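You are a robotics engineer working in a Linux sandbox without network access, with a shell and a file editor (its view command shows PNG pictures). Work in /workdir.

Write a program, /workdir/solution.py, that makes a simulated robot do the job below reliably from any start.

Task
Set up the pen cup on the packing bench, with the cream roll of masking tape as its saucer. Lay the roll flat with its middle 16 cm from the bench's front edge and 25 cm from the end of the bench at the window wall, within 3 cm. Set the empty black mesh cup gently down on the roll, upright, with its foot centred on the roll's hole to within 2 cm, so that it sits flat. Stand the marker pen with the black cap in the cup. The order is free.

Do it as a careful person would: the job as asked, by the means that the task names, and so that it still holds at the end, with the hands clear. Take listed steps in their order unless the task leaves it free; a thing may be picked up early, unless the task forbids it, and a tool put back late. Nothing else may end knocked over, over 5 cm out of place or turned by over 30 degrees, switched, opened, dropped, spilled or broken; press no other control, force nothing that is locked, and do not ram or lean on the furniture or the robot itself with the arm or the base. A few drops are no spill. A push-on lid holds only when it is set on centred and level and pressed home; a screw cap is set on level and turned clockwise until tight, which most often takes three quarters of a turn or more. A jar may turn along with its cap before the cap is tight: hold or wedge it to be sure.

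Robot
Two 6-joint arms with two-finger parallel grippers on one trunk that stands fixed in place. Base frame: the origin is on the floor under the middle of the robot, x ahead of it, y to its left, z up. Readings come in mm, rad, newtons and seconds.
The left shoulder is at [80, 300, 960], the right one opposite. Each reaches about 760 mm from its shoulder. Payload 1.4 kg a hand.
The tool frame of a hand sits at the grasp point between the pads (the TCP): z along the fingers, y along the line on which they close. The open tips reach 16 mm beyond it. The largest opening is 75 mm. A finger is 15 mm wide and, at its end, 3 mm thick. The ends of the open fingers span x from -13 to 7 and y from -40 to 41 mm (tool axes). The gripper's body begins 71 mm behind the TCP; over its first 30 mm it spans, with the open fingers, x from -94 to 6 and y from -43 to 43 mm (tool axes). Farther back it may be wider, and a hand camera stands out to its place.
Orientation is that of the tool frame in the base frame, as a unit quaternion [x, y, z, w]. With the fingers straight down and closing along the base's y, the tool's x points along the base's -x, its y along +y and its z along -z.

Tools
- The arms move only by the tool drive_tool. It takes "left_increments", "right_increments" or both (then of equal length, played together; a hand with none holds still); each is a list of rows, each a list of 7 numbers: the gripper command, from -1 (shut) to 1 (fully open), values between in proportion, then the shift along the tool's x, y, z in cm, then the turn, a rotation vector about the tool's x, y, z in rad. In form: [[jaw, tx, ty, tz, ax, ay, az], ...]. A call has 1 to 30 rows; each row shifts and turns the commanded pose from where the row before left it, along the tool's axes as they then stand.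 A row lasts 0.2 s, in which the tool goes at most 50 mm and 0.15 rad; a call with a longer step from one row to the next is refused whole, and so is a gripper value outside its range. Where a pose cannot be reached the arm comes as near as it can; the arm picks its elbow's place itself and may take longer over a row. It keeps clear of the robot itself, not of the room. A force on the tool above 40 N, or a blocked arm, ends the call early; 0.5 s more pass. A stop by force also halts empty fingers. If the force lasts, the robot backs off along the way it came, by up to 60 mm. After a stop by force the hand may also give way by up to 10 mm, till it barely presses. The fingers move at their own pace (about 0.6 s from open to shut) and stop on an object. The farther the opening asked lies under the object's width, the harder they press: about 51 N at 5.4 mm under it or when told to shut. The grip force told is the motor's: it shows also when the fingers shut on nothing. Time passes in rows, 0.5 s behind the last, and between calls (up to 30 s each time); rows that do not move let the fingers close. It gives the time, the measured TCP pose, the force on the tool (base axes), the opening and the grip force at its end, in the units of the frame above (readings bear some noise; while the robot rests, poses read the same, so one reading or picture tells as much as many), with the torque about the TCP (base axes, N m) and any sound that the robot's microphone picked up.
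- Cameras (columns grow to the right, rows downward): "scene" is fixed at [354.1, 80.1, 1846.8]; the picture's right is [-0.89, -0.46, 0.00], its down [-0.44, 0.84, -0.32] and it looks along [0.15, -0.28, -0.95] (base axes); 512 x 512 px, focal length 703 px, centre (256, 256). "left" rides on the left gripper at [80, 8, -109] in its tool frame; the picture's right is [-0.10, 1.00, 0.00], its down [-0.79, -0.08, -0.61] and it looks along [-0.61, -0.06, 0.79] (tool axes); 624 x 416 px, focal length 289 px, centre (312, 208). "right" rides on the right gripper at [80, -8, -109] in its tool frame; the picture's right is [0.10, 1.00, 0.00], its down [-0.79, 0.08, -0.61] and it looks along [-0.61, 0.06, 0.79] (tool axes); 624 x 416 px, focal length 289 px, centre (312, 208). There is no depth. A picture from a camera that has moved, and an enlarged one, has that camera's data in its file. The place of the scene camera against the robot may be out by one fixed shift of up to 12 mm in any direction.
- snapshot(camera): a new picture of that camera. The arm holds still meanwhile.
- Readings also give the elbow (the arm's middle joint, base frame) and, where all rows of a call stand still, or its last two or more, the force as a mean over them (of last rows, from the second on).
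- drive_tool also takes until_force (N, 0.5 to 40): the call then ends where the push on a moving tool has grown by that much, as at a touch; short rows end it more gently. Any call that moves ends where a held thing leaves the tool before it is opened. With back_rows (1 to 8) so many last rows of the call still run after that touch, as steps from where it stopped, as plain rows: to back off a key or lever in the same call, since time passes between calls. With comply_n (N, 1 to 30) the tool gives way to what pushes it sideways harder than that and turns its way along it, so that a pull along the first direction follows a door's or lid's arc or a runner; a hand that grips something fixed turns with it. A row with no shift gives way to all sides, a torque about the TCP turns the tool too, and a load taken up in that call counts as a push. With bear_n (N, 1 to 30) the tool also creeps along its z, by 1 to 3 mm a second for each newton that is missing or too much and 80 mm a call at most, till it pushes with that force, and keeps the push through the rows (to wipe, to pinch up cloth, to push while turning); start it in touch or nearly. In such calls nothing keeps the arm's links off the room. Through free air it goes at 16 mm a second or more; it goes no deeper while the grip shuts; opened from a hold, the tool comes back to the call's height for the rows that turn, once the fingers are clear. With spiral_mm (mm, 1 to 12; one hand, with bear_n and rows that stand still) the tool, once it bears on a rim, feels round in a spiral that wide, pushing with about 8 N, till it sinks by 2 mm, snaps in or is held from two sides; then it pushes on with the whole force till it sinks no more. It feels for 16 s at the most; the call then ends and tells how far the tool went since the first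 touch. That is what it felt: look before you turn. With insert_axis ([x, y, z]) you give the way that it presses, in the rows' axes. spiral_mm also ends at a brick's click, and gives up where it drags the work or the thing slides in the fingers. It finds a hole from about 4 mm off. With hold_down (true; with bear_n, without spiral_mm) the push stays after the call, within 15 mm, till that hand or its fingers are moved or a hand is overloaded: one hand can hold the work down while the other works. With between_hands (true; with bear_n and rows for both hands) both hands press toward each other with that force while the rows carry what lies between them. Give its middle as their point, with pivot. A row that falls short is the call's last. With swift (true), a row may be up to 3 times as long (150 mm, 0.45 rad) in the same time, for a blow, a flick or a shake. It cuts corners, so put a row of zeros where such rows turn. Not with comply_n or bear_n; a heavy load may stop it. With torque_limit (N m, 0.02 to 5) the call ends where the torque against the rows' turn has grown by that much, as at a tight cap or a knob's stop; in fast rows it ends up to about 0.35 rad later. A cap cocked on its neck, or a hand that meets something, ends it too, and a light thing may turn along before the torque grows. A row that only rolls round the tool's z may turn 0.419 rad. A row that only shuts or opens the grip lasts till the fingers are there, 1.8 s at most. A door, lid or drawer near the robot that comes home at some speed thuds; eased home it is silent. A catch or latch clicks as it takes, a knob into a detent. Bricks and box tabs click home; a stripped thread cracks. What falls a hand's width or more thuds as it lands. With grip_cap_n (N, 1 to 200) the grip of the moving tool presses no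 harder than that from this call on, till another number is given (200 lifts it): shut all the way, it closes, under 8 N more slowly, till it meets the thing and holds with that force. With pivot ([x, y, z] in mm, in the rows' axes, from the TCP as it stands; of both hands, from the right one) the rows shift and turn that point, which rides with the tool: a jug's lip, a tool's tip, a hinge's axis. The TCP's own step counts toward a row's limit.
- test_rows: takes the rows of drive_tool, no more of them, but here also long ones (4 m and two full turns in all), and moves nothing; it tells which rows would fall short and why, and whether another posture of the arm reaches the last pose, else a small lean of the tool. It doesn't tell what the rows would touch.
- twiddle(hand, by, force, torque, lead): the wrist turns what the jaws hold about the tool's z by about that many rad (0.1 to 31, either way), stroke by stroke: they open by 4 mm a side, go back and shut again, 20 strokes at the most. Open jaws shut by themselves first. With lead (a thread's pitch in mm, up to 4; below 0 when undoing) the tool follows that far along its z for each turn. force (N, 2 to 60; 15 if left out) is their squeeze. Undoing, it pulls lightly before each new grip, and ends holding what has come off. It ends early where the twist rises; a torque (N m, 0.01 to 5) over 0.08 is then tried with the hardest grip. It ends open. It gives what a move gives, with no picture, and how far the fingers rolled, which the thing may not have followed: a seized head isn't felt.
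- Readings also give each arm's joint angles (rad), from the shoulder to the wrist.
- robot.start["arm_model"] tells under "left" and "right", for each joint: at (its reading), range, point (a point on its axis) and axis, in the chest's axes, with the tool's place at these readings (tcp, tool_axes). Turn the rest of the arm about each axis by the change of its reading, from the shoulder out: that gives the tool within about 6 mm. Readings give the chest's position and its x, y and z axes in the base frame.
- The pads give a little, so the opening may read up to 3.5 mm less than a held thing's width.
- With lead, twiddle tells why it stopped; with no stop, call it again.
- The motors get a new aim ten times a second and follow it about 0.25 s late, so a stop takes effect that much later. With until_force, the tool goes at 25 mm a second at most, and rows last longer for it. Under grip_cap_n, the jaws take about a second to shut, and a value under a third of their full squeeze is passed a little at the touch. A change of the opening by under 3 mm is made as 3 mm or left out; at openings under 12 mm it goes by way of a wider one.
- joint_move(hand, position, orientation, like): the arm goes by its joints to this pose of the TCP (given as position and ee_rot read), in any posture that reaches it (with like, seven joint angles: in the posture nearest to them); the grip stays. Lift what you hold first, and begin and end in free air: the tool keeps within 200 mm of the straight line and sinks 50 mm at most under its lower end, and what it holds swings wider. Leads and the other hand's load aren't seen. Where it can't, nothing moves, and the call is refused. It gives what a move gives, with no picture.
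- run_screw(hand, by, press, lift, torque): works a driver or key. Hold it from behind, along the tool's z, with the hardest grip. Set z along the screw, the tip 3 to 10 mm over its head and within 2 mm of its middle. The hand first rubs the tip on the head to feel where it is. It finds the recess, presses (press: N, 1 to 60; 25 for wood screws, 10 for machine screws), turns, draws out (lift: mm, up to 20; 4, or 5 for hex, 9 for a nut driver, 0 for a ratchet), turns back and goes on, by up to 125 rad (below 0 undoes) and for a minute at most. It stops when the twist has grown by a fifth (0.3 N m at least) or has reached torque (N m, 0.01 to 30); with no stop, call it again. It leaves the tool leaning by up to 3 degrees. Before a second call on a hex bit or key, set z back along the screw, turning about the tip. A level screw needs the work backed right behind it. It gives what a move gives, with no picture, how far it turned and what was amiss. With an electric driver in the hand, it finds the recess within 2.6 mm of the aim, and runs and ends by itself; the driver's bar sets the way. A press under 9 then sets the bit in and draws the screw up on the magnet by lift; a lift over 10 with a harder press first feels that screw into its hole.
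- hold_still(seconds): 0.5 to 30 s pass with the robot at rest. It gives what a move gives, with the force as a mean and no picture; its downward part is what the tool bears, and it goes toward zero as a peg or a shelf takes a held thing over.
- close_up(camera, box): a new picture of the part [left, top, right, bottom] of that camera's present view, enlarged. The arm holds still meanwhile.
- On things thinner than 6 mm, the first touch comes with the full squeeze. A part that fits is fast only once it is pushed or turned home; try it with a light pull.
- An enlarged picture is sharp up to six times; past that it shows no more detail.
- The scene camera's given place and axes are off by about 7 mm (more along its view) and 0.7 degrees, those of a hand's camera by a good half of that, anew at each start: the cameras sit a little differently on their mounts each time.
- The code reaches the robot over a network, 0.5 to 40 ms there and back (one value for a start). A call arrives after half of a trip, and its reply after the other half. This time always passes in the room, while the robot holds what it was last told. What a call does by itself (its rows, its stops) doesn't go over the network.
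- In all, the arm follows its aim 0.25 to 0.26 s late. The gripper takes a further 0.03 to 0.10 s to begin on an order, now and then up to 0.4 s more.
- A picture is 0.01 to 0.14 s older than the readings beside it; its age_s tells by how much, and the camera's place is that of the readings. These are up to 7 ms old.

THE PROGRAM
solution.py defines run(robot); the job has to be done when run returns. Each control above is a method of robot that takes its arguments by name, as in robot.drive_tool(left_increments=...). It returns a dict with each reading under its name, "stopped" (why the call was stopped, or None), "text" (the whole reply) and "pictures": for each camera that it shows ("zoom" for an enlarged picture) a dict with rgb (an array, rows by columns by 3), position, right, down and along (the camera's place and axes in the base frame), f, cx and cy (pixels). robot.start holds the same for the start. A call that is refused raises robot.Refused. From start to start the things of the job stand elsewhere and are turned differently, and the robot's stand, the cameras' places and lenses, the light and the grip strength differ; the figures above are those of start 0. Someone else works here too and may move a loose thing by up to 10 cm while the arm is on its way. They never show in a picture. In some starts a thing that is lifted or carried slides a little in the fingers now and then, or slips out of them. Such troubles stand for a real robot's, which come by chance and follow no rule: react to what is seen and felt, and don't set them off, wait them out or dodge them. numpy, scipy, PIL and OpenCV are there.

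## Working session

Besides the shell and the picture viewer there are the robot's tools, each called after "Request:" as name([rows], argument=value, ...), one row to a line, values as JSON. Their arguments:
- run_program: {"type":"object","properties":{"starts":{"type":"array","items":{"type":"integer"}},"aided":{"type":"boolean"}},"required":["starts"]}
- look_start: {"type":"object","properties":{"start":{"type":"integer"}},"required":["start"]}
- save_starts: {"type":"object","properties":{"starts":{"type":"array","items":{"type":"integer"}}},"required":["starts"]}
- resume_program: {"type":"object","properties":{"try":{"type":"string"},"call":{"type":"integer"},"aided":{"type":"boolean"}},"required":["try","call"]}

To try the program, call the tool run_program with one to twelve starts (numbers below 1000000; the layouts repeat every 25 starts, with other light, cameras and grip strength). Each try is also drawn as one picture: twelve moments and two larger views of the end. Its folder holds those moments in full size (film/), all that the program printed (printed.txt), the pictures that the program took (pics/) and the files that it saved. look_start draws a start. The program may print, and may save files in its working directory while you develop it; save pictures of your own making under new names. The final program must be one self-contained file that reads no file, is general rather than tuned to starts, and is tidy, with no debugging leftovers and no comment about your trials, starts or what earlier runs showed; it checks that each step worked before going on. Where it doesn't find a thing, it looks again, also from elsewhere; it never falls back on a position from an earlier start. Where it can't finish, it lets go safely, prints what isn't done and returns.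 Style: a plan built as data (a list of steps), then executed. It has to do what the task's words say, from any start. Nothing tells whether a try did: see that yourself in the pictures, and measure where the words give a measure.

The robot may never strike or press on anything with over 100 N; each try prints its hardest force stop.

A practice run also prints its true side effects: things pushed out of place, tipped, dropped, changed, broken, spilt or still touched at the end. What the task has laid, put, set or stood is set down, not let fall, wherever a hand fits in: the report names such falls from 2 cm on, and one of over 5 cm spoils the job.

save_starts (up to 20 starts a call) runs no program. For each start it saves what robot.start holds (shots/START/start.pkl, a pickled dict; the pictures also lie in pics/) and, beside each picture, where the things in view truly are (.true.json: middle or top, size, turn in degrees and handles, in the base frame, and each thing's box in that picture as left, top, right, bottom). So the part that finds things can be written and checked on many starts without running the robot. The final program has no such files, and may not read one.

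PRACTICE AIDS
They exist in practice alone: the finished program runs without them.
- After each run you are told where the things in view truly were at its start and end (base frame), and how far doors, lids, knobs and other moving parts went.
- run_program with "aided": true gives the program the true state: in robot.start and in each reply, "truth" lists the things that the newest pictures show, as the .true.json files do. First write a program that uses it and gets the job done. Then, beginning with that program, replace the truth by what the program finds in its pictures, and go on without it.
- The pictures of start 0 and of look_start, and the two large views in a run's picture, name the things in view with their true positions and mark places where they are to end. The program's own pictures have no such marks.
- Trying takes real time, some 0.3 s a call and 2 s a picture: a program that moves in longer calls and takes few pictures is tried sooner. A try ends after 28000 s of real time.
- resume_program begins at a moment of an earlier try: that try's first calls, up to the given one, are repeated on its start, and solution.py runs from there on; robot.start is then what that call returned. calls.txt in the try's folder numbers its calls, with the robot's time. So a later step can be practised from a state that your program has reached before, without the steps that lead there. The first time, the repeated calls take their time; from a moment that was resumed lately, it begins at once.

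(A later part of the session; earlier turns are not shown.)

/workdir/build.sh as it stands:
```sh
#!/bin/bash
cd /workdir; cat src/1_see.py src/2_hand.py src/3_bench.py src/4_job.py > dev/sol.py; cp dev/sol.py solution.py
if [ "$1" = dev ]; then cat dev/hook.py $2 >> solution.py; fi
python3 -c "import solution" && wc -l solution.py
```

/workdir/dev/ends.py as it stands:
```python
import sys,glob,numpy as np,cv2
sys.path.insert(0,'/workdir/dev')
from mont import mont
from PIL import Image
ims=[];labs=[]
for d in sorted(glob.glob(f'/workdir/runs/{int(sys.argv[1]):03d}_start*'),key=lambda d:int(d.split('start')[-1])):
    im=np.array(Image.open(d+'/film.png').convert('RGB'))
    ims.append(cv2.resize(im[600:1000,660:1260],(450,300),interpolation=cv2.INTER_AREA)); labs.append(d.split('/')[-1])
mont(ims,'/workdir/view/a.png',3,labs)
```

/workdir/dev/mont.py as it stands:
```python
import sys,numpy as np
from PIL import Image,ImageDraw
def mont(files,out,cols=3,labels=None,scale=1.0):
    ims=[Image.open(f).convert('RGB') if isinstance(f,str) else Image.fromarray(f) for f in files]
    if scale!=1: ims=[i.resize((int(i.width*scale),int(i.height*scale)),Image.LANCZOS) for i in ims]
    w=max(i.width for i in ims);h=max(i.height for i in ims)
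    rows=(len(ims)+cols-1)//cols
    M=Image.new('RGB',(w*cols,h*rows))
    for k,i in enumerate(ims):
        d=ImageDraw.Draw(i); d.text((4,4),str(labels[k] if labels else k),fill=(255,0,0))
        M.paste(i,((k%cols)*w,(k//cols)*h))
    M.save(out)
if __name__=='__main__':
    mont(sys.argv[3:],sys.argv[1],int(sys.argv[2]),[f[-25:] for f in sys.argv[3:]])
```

```bash
cd /workdir; grep -v '^      ' runs/021_start117/log.txt | cut -c1-200 | head -30; cat /tmp/fake.txt | cut -c1-200
```

```text
   [10 t134] survey: corner [ 326.9 -304.9] 0.2 dz -9.8 cup [170.3 249.7] z924 t0 roll [162.1 250.8] z862 t0 pen [ 62.9 382.5] z859 t90 stands False TRUE roll[504, -46, 862]t0 cup[512, -48, 924]t0 pen
stand the pen in the cup
   [10 t134] choose: right tilt 2 turn 12 side 1
   [10 t134] choose: right tilt 2 turn 12 side 1
   [14 t146] recheck: saw cup
   [16 t152] recheck: saw pen roll cup
   [16 t152] match: right pen d[11.3  8.9 -2.3] 0.8deg bias [11.4  9.6 -2.3] twist [ 0.  -0.2 -0.8] mounts 2
   [17 t158] choose: right tilt 2 turn 16 side 1
   [20 t160] match: right pen d[ 1.3 -0.8  0.7] 0.1deg bias [12.6  8.7 -1.6] twist [ 0.  -0.2 -0.7] mounts 3
   [22 t163] sink: miss [-1.7 -0.3 -0.5] [-0.6  0.3 -0.4] lag [-2.2  1.  -0.4] F 0.7
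   [23 t163] match: right pen d[ 1.6 -0.7  1.5] 0.5deg bias [14.4  8.2 -0.1] twist [ 0.  -0.2 -1. ] mounts 4
   [28 t167] sink: miss [-2.1  0.1  1.5] [-0.2 -0.   0.2] lag [-3.6  1.7 -0.4] F 2.2
   [29 t169] set_jaw: 0 -> 15.7
   [32 t172] check_load: [50.3  0.4 17.6] [0.999, -0.003, 0.054] tilt 91.1 err [-0.1 -0.4 -1.9] open 15.7 TRUE roll[504, -46, 862]t0 cup[512, -48, 924]t0 pen[403, 82, 888]t125
   [33 t172] recheck: saw cup
   [35 t179] check_load: [51.9  1.  18.6] [0.997, 0.001, 0.082] tilt 148.7 err [ 5.6  2.6 -1.5] open 15.7 TRUE roll[504, -46, 862]t0 cup[512, -48, 924]t0 pen[410, -105, 961]t119
   [36 t179] match: right cup d[ 3.4  0.8 -1.5] 0.2deg bias [17.6  8.7 -1.9] twist [ 0.1 -0.1 -1.1] mounts 4
   [39 t183] check_load: [51.9  1.  18.6] [0.997, 0.001, 0.082] tilt 167.7 err [2.  2.4 1.7] open 15.7 TRUE roll[504, -46, 862]t0 cup[512, -48, 924]t0 pen[428, -98, 1068]t103
   [60 t209] sink: miss [0.5 0.9 3.4] [ 0.3 -0.6  0. ] lag [-2.1  0.7  4. ] F 2.1
   release marker pen fell [ 6. -1. -1.]
   [72 t220] survey: corner [ 326.9 -304.9] 0.2 dz -9.8 cup [170.4 249.7] z924 t0 roll [162.1 250.8] z862 t0 pen [189.5 247.3] z945 t162 stands True TRUE roll[504, -46, 862]t0 cup[512, -48, 924]t0 pen
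all done
cpu 17.9 calls 72 pics 26
ok  10 0  ('r', 2, 12, -1) 4 []
ok  10 1 cup->[335.3 132.9] ('r', 2, 16, -1) 4 []
ok  10 3 roll->[158.   83.5] ('r', 2, 12, -1) 4 []
BAD 7 4 cup->[396.3 242.8] None 17 [('no hand can take the cup where it is', 7)]
ok  10 4 cup->[193.9  77.6] ('r', 2, 12, -1) 4 []
ok  21 4 cup->[354.9 152.7] ('l', 2, -8, 1) 6 [('there is no clear way for the right hand', 1)]
ok  1 5 pen->[ 74.7 364.5] ('r', -2, 8, -1) 4 []
ok  10 6 roll->[144.3  73.5] ('r', 6, 12, -1) 4 []
bad 1
```

View /workdir/runs/021_start117/film.png

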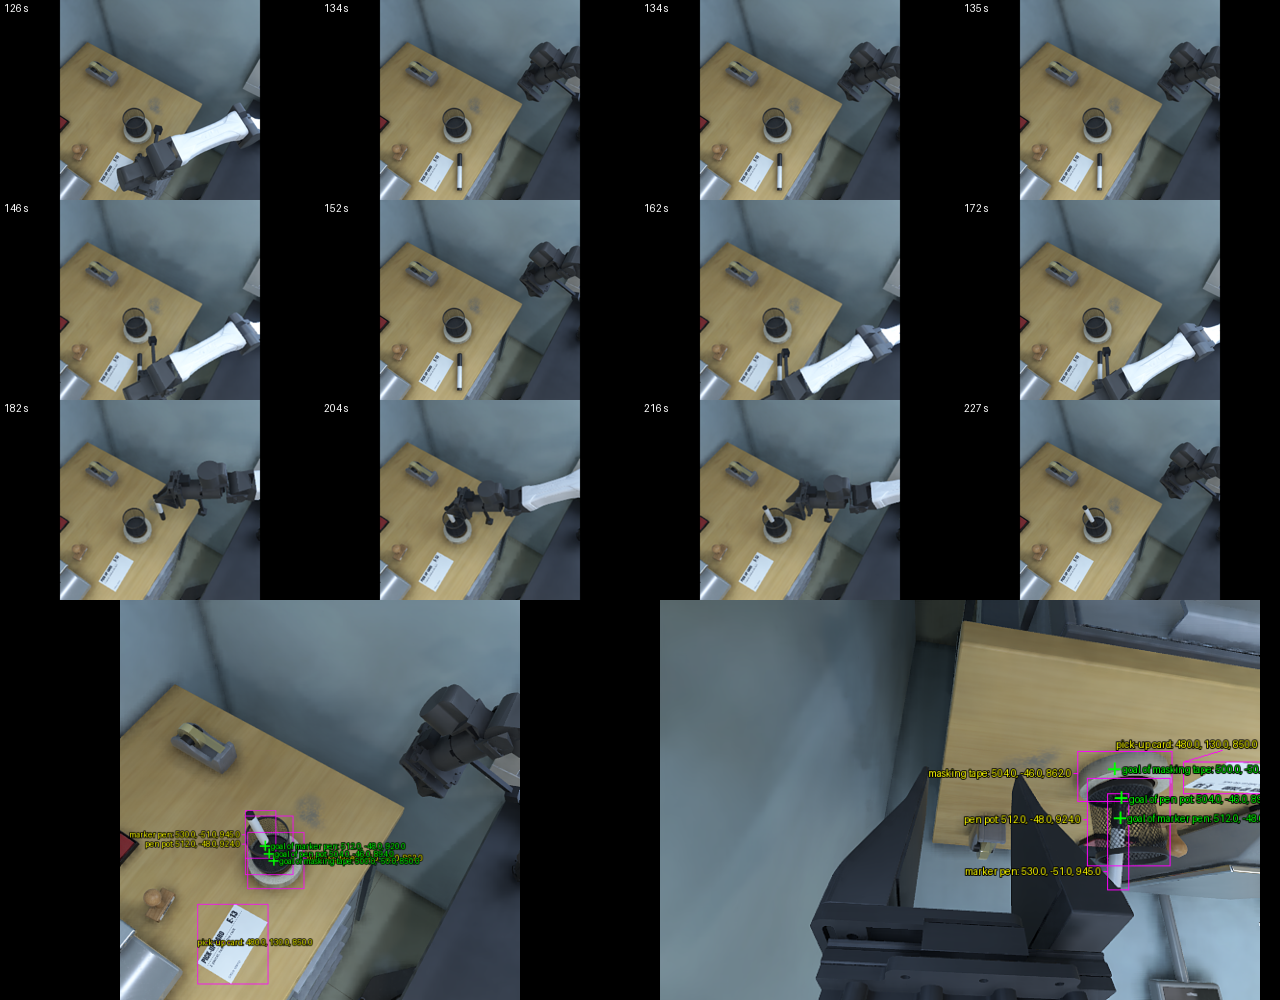

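```bash
cd /workdir && ./build.sh && awk 'length>120' solution.py | wc -l && cp solution.py cand_022.py
```

```text
1479 solution.py
0
```

Request:
run_program(starts=[124,125,126,127,128,129,130,131,132,133,134,135])

```text
start 124: the program ran to its end; ended at 169 s after 150 calls; force stops 0; side effects: none; picture: runs/022_start124/film.png
truly, at the start (base frame, mm): masking tape middle [433.0, -184.0, 862.0], turned -94.0 degrees; pen pot middle [676.0, -41.0, 899.0], turned 24.0 degrees; marker pen middle [429.0, -27.0, 859.0], turned 112.0 degrees; pick-up card middle [530.0, 130.0, 850.0], turned -86.0 degrees; rubber stamp middle [690.0, 150.0, 889.0], turned -82.0 degrees; top drawer middle [611.0, 30.0, 641.0], slid to 0.0 (shut 0.0, open 328.0); parcel scale middle [805.0, 400.0, 1060.0], turned -90.0 degrees
truly, at the end (base frame, mm): masking tape middle [555.0, -49.0, 862.0], turned -79.0 degrees; pen pot middle [560.0, -43.0, 924.0], turned 20.0 degrees; marker pen middle [572.0, -25.0, 946.0], turned -114.0 degrees; pick-up card middle [530.0, 130.0, 850.0], turned -86.0 degrees
truly, parts that move: top drawer slides from 0 (shut) to 328 (open) mm: 0 at the start, 0 to 0 on the way, 0 at the end; parcel scale tare button slides from 0 (shut) to 2 (open) mm: -0 at the start, -0 to -0 on the way, -0 at the end; ink pad lid turns from 0 (shut) to 170 (open) degrees: 170 at the start, 170 to 170 on the way, 170 at the end; second drawer slides from 0 (shut) to 328 (open) mm: 0 at the start, 0 to 0 on the way, 0 at the end
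lay the roll at its place
set the cup on the roll
the cup has been moved by 70 mm
stand the pen in the cup
all done

start 125: the program ran to its end; ended at 158 s after 142 calls; force stops 0; side effects: none; picture: runs/022_start125/film.png
truly, at the start (base frame, mm): masking tape middle [522.0, -182.0, 862.0], turned -156.0 degrees; pen pot middle [665.0, -205.0, 899.0], turned 38.0 degrees; marker pen middle [406.0, -24.0, 859.0], turned -87.0 degrees; pick-up card middle [530.0, 130.0, 850.0], turned -86.0 degrees; rubber stamp middle [690.0, 150.0, 889.0], turned -82.0 degrees; top drawer middle [611.0, 30.0, 641.0], slid to 0.0 (shut 0.0, open 328.0); parcel scale middle [805.0, 400.0, 1060.0], turned -90.0 degrees
truly, at the end (base frame, mm): masking tape middle [558.0, -48.0, 862.0], turned -142.0 degrees; pen pot middle [571.0, -49.0, 924.0], turned 57.0 degrees; marker pen middle [589.0, -41.0, 945.0], turned -133.0 degrees; parcel scale tare button middle [606.0, 340.0, 914.0], slid to -0.0 (shut 0.0, open 2.0); pick-up card middle [530.0, 130.0, 850.0], turned -86.0 degrees
truly, parts that move: top drawer slides from 0 (shut) to 328 (open) mm: 0 at the start, 0 to 0 on the way, 0 at the end; parcel scale tare button slides from 0 (shut) to 2 (open) mm: -0 at the start, -0 to -0 on the way, -0 at the end; ink pad lid turns from 0 (shut) to 170 (open) degrees: 170 at the start, 170 to 170 on the way, 170 at the end; second drawer slides from 0 (shut) to 328 (open) mm: 0 at the start, 0 to 0 on the way, 0 at the end
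lay the roll at its place
set the cup on the roll
stand the pen in the cup
all done

start 126: the program ran to its end; ended at 181 s after 164 calls; force stops 0; side effects: none; picture: runs/022_start126/film.png
truly, at the start (base frame, mm): masking tape middle [393.0, -219.0, 862.0], turned -79.0 degrees; pen pot middle [655.0, -268.0, 899.0], turned -34.0 degrees; marker pen middle [382.0, -38.0, 859.0], turned 95.0 degrees; parcel scale tare button middle [556.0, 290.0, 914.0], slid to -0.0 (shut 0.0, open 2.0); pick-up card middle [480.0, 80.0, 850.0], turned -86.0 degrees; rubber stamp middle [640.0, 100.0, 889.0], turned -82.0 degrees; parcel scale middle [755.0, 350.0, 1060.0], turned -90.0 degrees; top drawer middle [561.0, -20.0, 641.0], slid to 0.0 (shut 0.0, open 328.0)
truly, at the end (base frame, mm): masking tape middle [504.0, -100.0, 862.0], turned -65.0 degrees; pen pot middle [515.0, -105.0, 924.0], turned -23.0 degrees; marker pen middle [534.0, -110.0, 946.0], turned 141.0 degrees; parcel scale tare button middle [556.0, 290.0, 914.0], slid to -0.0 (shut 0.0, open 2.0); pick-up card middle [480.0, 80.0, 850.0], turned -86.0 degrees
truly, parts that move: parcel scale tare button slides from 0 (shut) to 2 (open) mm: -0 at the start, -0 to -0 on the way, -0 at the end; top drawer slides from 0 (shut) to 328 (open) mm: 0 at the start, 0 to 0 on the way, 0 at the end; ink pad lid turns from 0 (shut) to 170 (open) degrees: 170 at the start, 170 to 170 on the way, 170 at the end; second drawer slides from 0 (shut) to 328 (open) mm: 0 at the start, 0 to 0 on the way, 0 at the end
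lay the roll at its place
set the cup on the roll
the cup has been moved by 57 mm
stand the pen in the cup
all done

start 127: the program ran to its end; ended at 172 s after 149 calls; force stops 0; side effects: none; picture: runs/022_start127/film.png
truly, at the start (base frame, mm): masking tape middle [448.0, -105.0, 862.0], turned 60.0 degrees; pen pot middle [649.0, -257.0, 899.0], turned -130.0 degrees; marker pen middle [420.0, 70.0, 859.0], turned -96.0 degrees; parcel scale tare button middle [606.0, 340.0, 914.0], slid to -0.0 (shut 0.0, open 2.0); pick-up card middle [530.0, 130.0, 850.0], turned -86.0 degrees; rubber stamp middle [690.0, 150.0, 889.0], turned -82.0 degrees; top drawer middle [611.0, 30.0, 641.0], slid to 0.0 (shut 0.0, open 328.0); parcel scale middle [805.0, 400.0, 1060.0], turned -90.0 degrees
truly, at the end (base frame, mm): masking tape middle [555.0, -49.0, 862.0], turned 61.0 degrees; pen pot middle [564.0, -51.0, 924.0], turned -110.0 degrees; marker pen middle [582.0, -57.0, 945.0], turned 177.0 degrees; parcel scale tare button middle [606.0, 340.0, 914.0], slid to -0.0 (shut 0.0, open 2.0); pick-up card middle [530.0, 130.0, 850.0], turned -86.0 degrees
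truly, parts that move: parcel scale tare button slides from 0 (shut) to 2 (open) mm: -0 at the start, -0 to -0 on the way, -0 at the end; top drawer slides from 0 (shut) to 328 (open) mm: 0 at the start, 0 to 0 on the way, 0 at the end; ink pad lid turns from 0 (shut) to 170 (open) degrees: 170 at the start, 170 to 170 on the way, 170 at the end; second drawer slides from 0 (shut) to 328 (open) mm: 0 at the start, 0 to 0 on the way, 0 at the end
lay the roll at its place
set the cup on the roll
stand the pen in the cup
all done

start 128: the program ran to its end; ended at 161 s after 146 calls; force stops 0; side effects: none; picture: runs/022_start128/film.png
truly, at the start (base frame, mm): masking tape middle [517.0, -199.0, 862.0], turned -42.0 degrees; pen pot middle [705.0, -50.0, 899.0], turned -156.0 degrees; marker pen middle [434.0, 21.0, 859.0], turned 104.0 degrees; parcel scale tare button middle [606.0, 340.0, 914.0], slid to -0.0 (shut 0.0, open 2.0); pick-up card middle [530.0, 130.0, 850.0], turned -86.0 degrees; rubber stamp middle [690.0, 150.0, 889.0], turned -82.0 degrees; top drawer middle [611.0, 30.0, 641.0], slid to 0.0 (shut 0.0, open 328.0); parcel scale middle [805.0, 400.0, 1060.0], turned -90.0 degrees
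truly, at the end (base frame, mm): masking tape middle [556.0, -48.0, 862.0], turned -30.0 degrees; pen pot middle [563.0, -48.0, 924.0], turned -150.0 degrees; marker pen middle [583.0, -50.0, 946.0], turned -160.0 degrees; parcel scale tare button middle [606.0, 340.0, 914.0], slid to -0.0 (shut 0.0, open 2.0); pick-up card middle [530.0, 130.0, 850.0], turned -86.0 degrees
truly, parts that move: parcel scale tare button slides from 0 (shut) to 2 (open) mm: -0 at the start, -0 to -0 on the way, -0 at the end; top drawer slides from 0 (shut) to 328 (open) mm: 0 at the start, 0 to 0 on the way, 0 at the end; ink pad lid turns from 0 (shut) to 170 (open) degrees: 170 at the start, 170 to 170 on the way, 170 at the end; second drawer slides from 0 (shut) to 328 (open) mm: 0 at the start, 0 to 0 on the way, 0 at the end
lay the roll at its place
set the cup on the roll
stand the pen in the cup
all done

start 129: the program ran to its end; ended at 163 s after 146 calls; force stops 0; side effects: none; picture: runs/022_start129/film.png
truly, at the start (base frame, mm): masking tape middle [490.0, -133.0, 862.0], turned 3.0 degrees; pen pot middle [679.0, -91.0, 899.0], turned -10.0 degrees; marker pen middle [360.0, -28.0, 859.0], turned -88.0 degrees; pick-up card middle [430.0, 130.0, 850.0], turned -86.0 degrees; rubber stamp middle [590.0, 150.0, 889.0], turned -82.0 degrees; parcel scale middle [705.0, 400.0, 1060.0], turned -90.0 degrees; tape dispenser middle [750.0, -180.0, 886.0], turned 0.0 degrees; ink pad middle [754.0, 130.0, 857.0], turned -90.0 degrees
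truly, at the end (base frame, mm): masking tape middle [454.0, -46.0, 862.0], turned 8.0 degrees; pen pot middle [464.0, -43.0, 924.0], turned 6.0 degrees; marker pen middle [486.0, -36.0, 947.0], turned -157.0 degrees; pick-up card middle [430.0, 130.0, 850.0], turned -86.0 degrees; rubber stamp middle [590.0, 150.0, 889.0], turned -82.0 degrees; parcel scale middle [705.0, 400.0, 1060.0], turned -90.0 degrees
truly, parts that move: parcel scale tare button slides from 0 (shut) to 2 (open) mm: -0 at the start, -0 to -0 on the way, -0 at the end; ink pad lid turns from 0 (shut) to 170 (open) degrees: 170 at the start, 170 to 170 on the way, 170 at the end
lay the roll at its place
set the cup on the roll
stand the pen in the cup
all done

start 130: the program ran to its end; ended at 181 s after 153 calls; force stops 0; side effects: none; picture: runs/022_start130/film.png
truly, at the start (base frame, mm): masking tape middle [529.0, -244.0, 862.0], turned -68.0 degrees; pen pot middle [710.0, -66.0, 899.0], turned -152.0 degrees; marker pen middle [420.0, 47.0, 859.0], turned -114.0 degrees; parcel scale tare button middle [606.0, 340.0, 914.0], slid to -0.0 (shut 0.0, open 2.0); pick-up card middle [530.0, 130.0, 850.0], turned -86.0 degrees; rubber stamp middle [690.0, 150.0, 889.0], turned -82.0 degrees; top drawer middle [611.0, 30.0, 641.0], slid to 0.0 (shut 0.0, open 328.0); parcel scale middle [805.0, 400.0, 1060.0], turned -90.0 degrees
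truly, at the end (base frame, mm): masking tape middle [552.0, -51.0, 862.0], turned -45.0 degrees; pen pot middle [560.0, -49.0, 924.0], turned -169.0 degrees; marker pen middle [582.0, -45.0, 946.0], turned -157.0 degrees; parcel scale tare button middle [606.0, 340.0, 914.0], slid to -0.0 (shut 0.0, open 2.0); pick-up card middle [530.0, 130.0, 850.0], turned -86.0 degrees
truly, parts that move: parcel scale tare button slides from 0 (shut) to 2 (open) mm: -0 at the start, -0 to -0 on the way, -0 at the end; top drawer slides from 0 (shut) to 328 (open) mm: 0 at the start, 0 to 0 on the way, 0 at the end; ink pad lid turns from 0 (shut) to 170 (open) degrees: 170 at the start, 170 to 170 on the way, 170 at the end; second drawer slides from 0 (shut) to 328 (open) mm: 0 at the start, 0 to 0 on the way, 0 at the end
lay the roll at its place
set the cup on the roll
stand the pen in the cup
all done

start 131: the program ran to its end; ended at 170 s after 155 calls; force stops 0; side effects: none; picture: runs/022_start131/film.png
truly, at the start (base frame, mm): masking tape middle [492.0, -236.0, 862.0], turned -83.0 degrees; pen pot middle [679.0, -89.0, 899.0], turned 117.0 degrees; marker pen middle [426.0, -3.0, 859.0], turned 96.0 degrees; pick-up card middle [530.0, 130.0, 850.0], turned -86.0 degrees; rubber stamp middle [690.0, 150.0, 889.0], turned -82.0 degrees; top drawer middle [611.0, 30.0, 641.0], slid to 0.0 (shut 0.0, open 328.0); parcel scale middle [805.0, 400.0, 1060.0], turned -90.0 degrees
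truly, at the end (base frame, mm): masking tape middle [556.0, -47.0, 862.0], turned -58.0 degrees; pen pot middle [565.0, -46.0, 924.0], turned 140.0 degrees; marker pen middle [584.0, -41.0, 946.0], turned -178.0 degrees; pick-up card middle [530.0, 130.0, 850.0], turned -86.0 degrees
truly, parts that move: top drawer slides from 0 (shut) to 328 (open) mm: 0 at the start, 0 to 0 on the way, 0 at the end; ink pad lid turns from 0 (shut) to 170 (open) degrees: 170 at the start, 170 to 170 on the way, 170 at the end; parcel scale tare button slides from 0 (shut) to 2 (open) mm: -0 at the start, -0 to -0 on the way, -0 at the end; second drawer slides from 0 (shut) to 328 (open) mm: 0 at the start, 0 to 0 on the way, 0 at the end
lay the roll at its place
set the cup on the roll
stand the pen in the cup
all done

start 132: the program ran to its end; ended at 224 s after 189 calls; force stops 0; side effects: none; picture: runs/022_start132/film.png
truly, at the start (base frame, mm): masking tape middle [527.0, -220.0, 862.0], turned -92.0 degrees; pen pot middle [710.0, -45.0, 899.0], turned -83.0 degrees; marker pen middle [449.0, 10.0, 859.0], turned 71.0 degrees; pick-up card middle [530.0, 130.0, 850.0], turned -86.0 degrees; rubber stamp middle [690.0, 150.0, 889.0], turned -82.0 degrees; top drawer middle [611.0, 30.0, 641.0], slid to 0.0 (shut 0.0, open 328.0); parcel scale middle [805.0, 400.0, 1060.0], turned -90.0 degrees
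truly, at the end (base frame, mm): masking tape middle [554.0, -48.0, 862.0], turned -81.0 degrees; pen pot middle [562.0, -44.0, 924.0], turned -104.0 degrees; marker pen middle [582.0, -40.0, 947.0], turned 29.0 degrees; pick-up card middle [527.0, 130.0, 850.0], turned -86.0 degrees
truly, parts that move: top drawer slides from 0 (shut) to 328 (open) mm: 0 at the start, 0 to 0 on the way, 0 at the end; parcel scale tare button slides from 0 (shut) to 2 (open) mm: -0 at the start, -0 to -0 on the way, -0 at the end; ink pad lid turns from 0 (shut) to 170 (open) degrees: 170 at the start, 170 to 170 on the way, 170 at the end; second drawer slides from 0 (shut) to 328 (open) mm: 0 at the start, 0 to 0 on the way, 0 at the end
lay the roll at its place
set the cup on the roll
the cup has been moved by 48 mm
the cup has been moved by 13 mm
stand the pen in the cup
the left hand was stopped: stopped in row 12 (left hand): the held thing left the tool; the commanded pose is now the measured one
stand the pen in the cup
all done

start 133: the program ran to its end; ended at 176 s after 155 calls; force stops 0; side effects: none; picture: runs/022_start133/film.png
truly, at the start (base frame, mm): masking tape middle [491.0, -186.0, 862.0], turned 68.0 degrees; pen pot middle [691.0, -123.0, 899.0], turned -33.0 degrees; marker pen middle [440.0, -20.0, 859.0], turned -90.0 degrees; pick-up card middle [530.0, 130.0, 850.0], turned -86.0 degrees; rubber stamp middle [690.0, 150.0, 889.0], turned -82.0 degrees; top drawer middle [611.0, 30.0, 641.0], slid to 0.0 (shut 0.0, open 328.0); parcel scale middle [805.0, 400.0, 1060.0], turned -90.0 degrees
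truly, at the end (base frame, mm): masking tape middle [550.0, -52.0, 862.0], turned 75.0 degrees; pen pot middle [560.0, -57.0, 924.0], turned -34.0 degrees; marker pen middle [559.0, -70.0, 944.0], turned 70.0 degrees; pick-up card middle [530.0, 130.0, 850.0], turned -86.0 degrees
truly, parts that move: top drawer slides from 0 (shut) to 328 (open) mm: 0 at the start, 0 to 0 on the way, 0 at the end; parcel scale tare button slides from 0 (shut) to 2 (open) mm: -0 at the start, -0 to -0 on the way, -0 at the end; ink pad lid turns from 0 (shut) to 170 (open) degrees: 170 at the start, 170 to 170 on the way, 170 at the end; second drawer slides from 0 (shut) to 328 (open) mm: 0 at the start, 0 to 0 on the way, 0 at the end
lay the roll at its place
set the cup on the roll
the cup has been moved by 62 mm
stand the pen in the cup
all done

start 134: the program ran to its end; ended at 179 s after 165 calls; force stops 0; side effects: none; picture: runs/022_start134/film.png
truly, at the start (base frame, mm): masking tape middle [479.0, -229.0, 862.0], turned -107.0 degrees; pen pot middle [713.0, -48.0, 899.0], turned -137.0 degrees; marker pen middle [413.0, -43.0, 859.0], turned 97.0 degrees; parcel scale tare button middle [606.0, 340.0, 914.0], slid to -0.0 (shut 0.0, open 2.0); pick-up card middle [530.0, 130.0, 850.0], turned -86.0 degrees; rubber stamp middle [690.0, 150.0, 889.0], turned -82.0 degrees; top drawer middle [611.0, 30.0, 641.0], slid to 0.0 (shut 0.0, open 328.0); parcel scale middle [805.0, 400.0, 1060.0], turned -90.0 degrees
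truly, at the end (base frame, mm): masking tape middle [554.0, -52.0, 862.0], turned -92.0 degrees; pen pot middle [562.0, -55.0, 924.0], turned -163.0 degrees; marker pen middle [582.0, -57.0, 946.0], turned 148.0 degrees; parcel scale tare button middle [606.0, 340.0, 914.0], slid to -0.0 (shut 0.0, open 2.0); pick-up card middle [530.0, 130.0, 850.0], turned -86.0 degrees
truly, parts that move: parcel scale tare button slides from 0 (shut) to 2 (open) mm: -0 at the start, -0 to -0 on the way, -0 at the end; top drawer slides from 0 (shut) to 328 (open) mm: 0 at the start, 0 to 0 on the way, 0 at the end; ink pad lid turns from 0 (shut) to 170 (open) degrees: 170 at the start, 170 to 170 on the way, 170 at the end; second drawer slides from 0 (shut) to 328 (open) mm: 0 at the start, 0 to 0 on the way, 0 at the end
lay the roll at its place
the roll has been moved by 53 mm
set the cup on the roll
stand the pen in the cup
all done

start 135: the program ran to its end; ended at 168 s after 150 calls; force stops 0; side effects: none; picture: runs/022_start135/film.png
truly, at the start (base frame, mm): masking tape middle [480.0, -246.0, 862.0], turned 179.0 degrees; pen pot middle [657.0, -204.0, 899.0], turned -40.0 degrees; marker pen middle [441.0, 31.0, 859.0], turned 119.0 degrees; parcel scale tare button middle [606.0, 340.0, 914.0], slid to -0.0 (shut 0.0, open 2.0); pick-up card middle [530.0, 130.0, 850.0], turned -86.0 degrees; rubber stamp middle [690.0, 150.0, 889.0], turned -82.0 degrees; top drawer middle [611.0, 30.0, 641.0], slid to 0.0 (shut 0.0, open 328.0); parcel scale middle [805.0, 400.0, 1060.0], turned -90.0 degrees
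truly, at the end (base frame, mm): masking tape middle [555.0, -51.0, 862.0], turned -161.0 degrees; pen pot middle [564.0, -52.0, 924.0], turned -34.0 degrees; marker pen middle [582.0, -56.0, 945.0], turned 5.0 degrees; parcel scale tare button middle [606.0, 340.0, 914.0], slid to -0.0 (shut 0.0, open 2.0); pick-up card middle [530.0, 130.0, 850.0], turned -86.0 degrees
truly, parts that move: parcel scale tare button slides from 0 (shut) to 2 (open) mm: -0 at the start, -0 to -0 on the way, -0 at the end; top drawer slides from 0 (shut) to 328 (open) mm: 0 at the start, 0 to 0 on the way, 0 at the end; ink pad lid turns from 0 (shut) to 170 (open) degrees: 170 at the start, 170 to 170 on the way, 170 at the end; second drawer slides from 0 (shut) to 328 (open) mm: 0 at the start, 0 to 0 on the way, 0 at the end
lay the roll at its place
set the cup on the roll
stand the pen in the cup
all done
```

```bash
cd /workdir && cp solution.py good_022.py && python3 dev/ends.py 22
```

```text
(no output)
```

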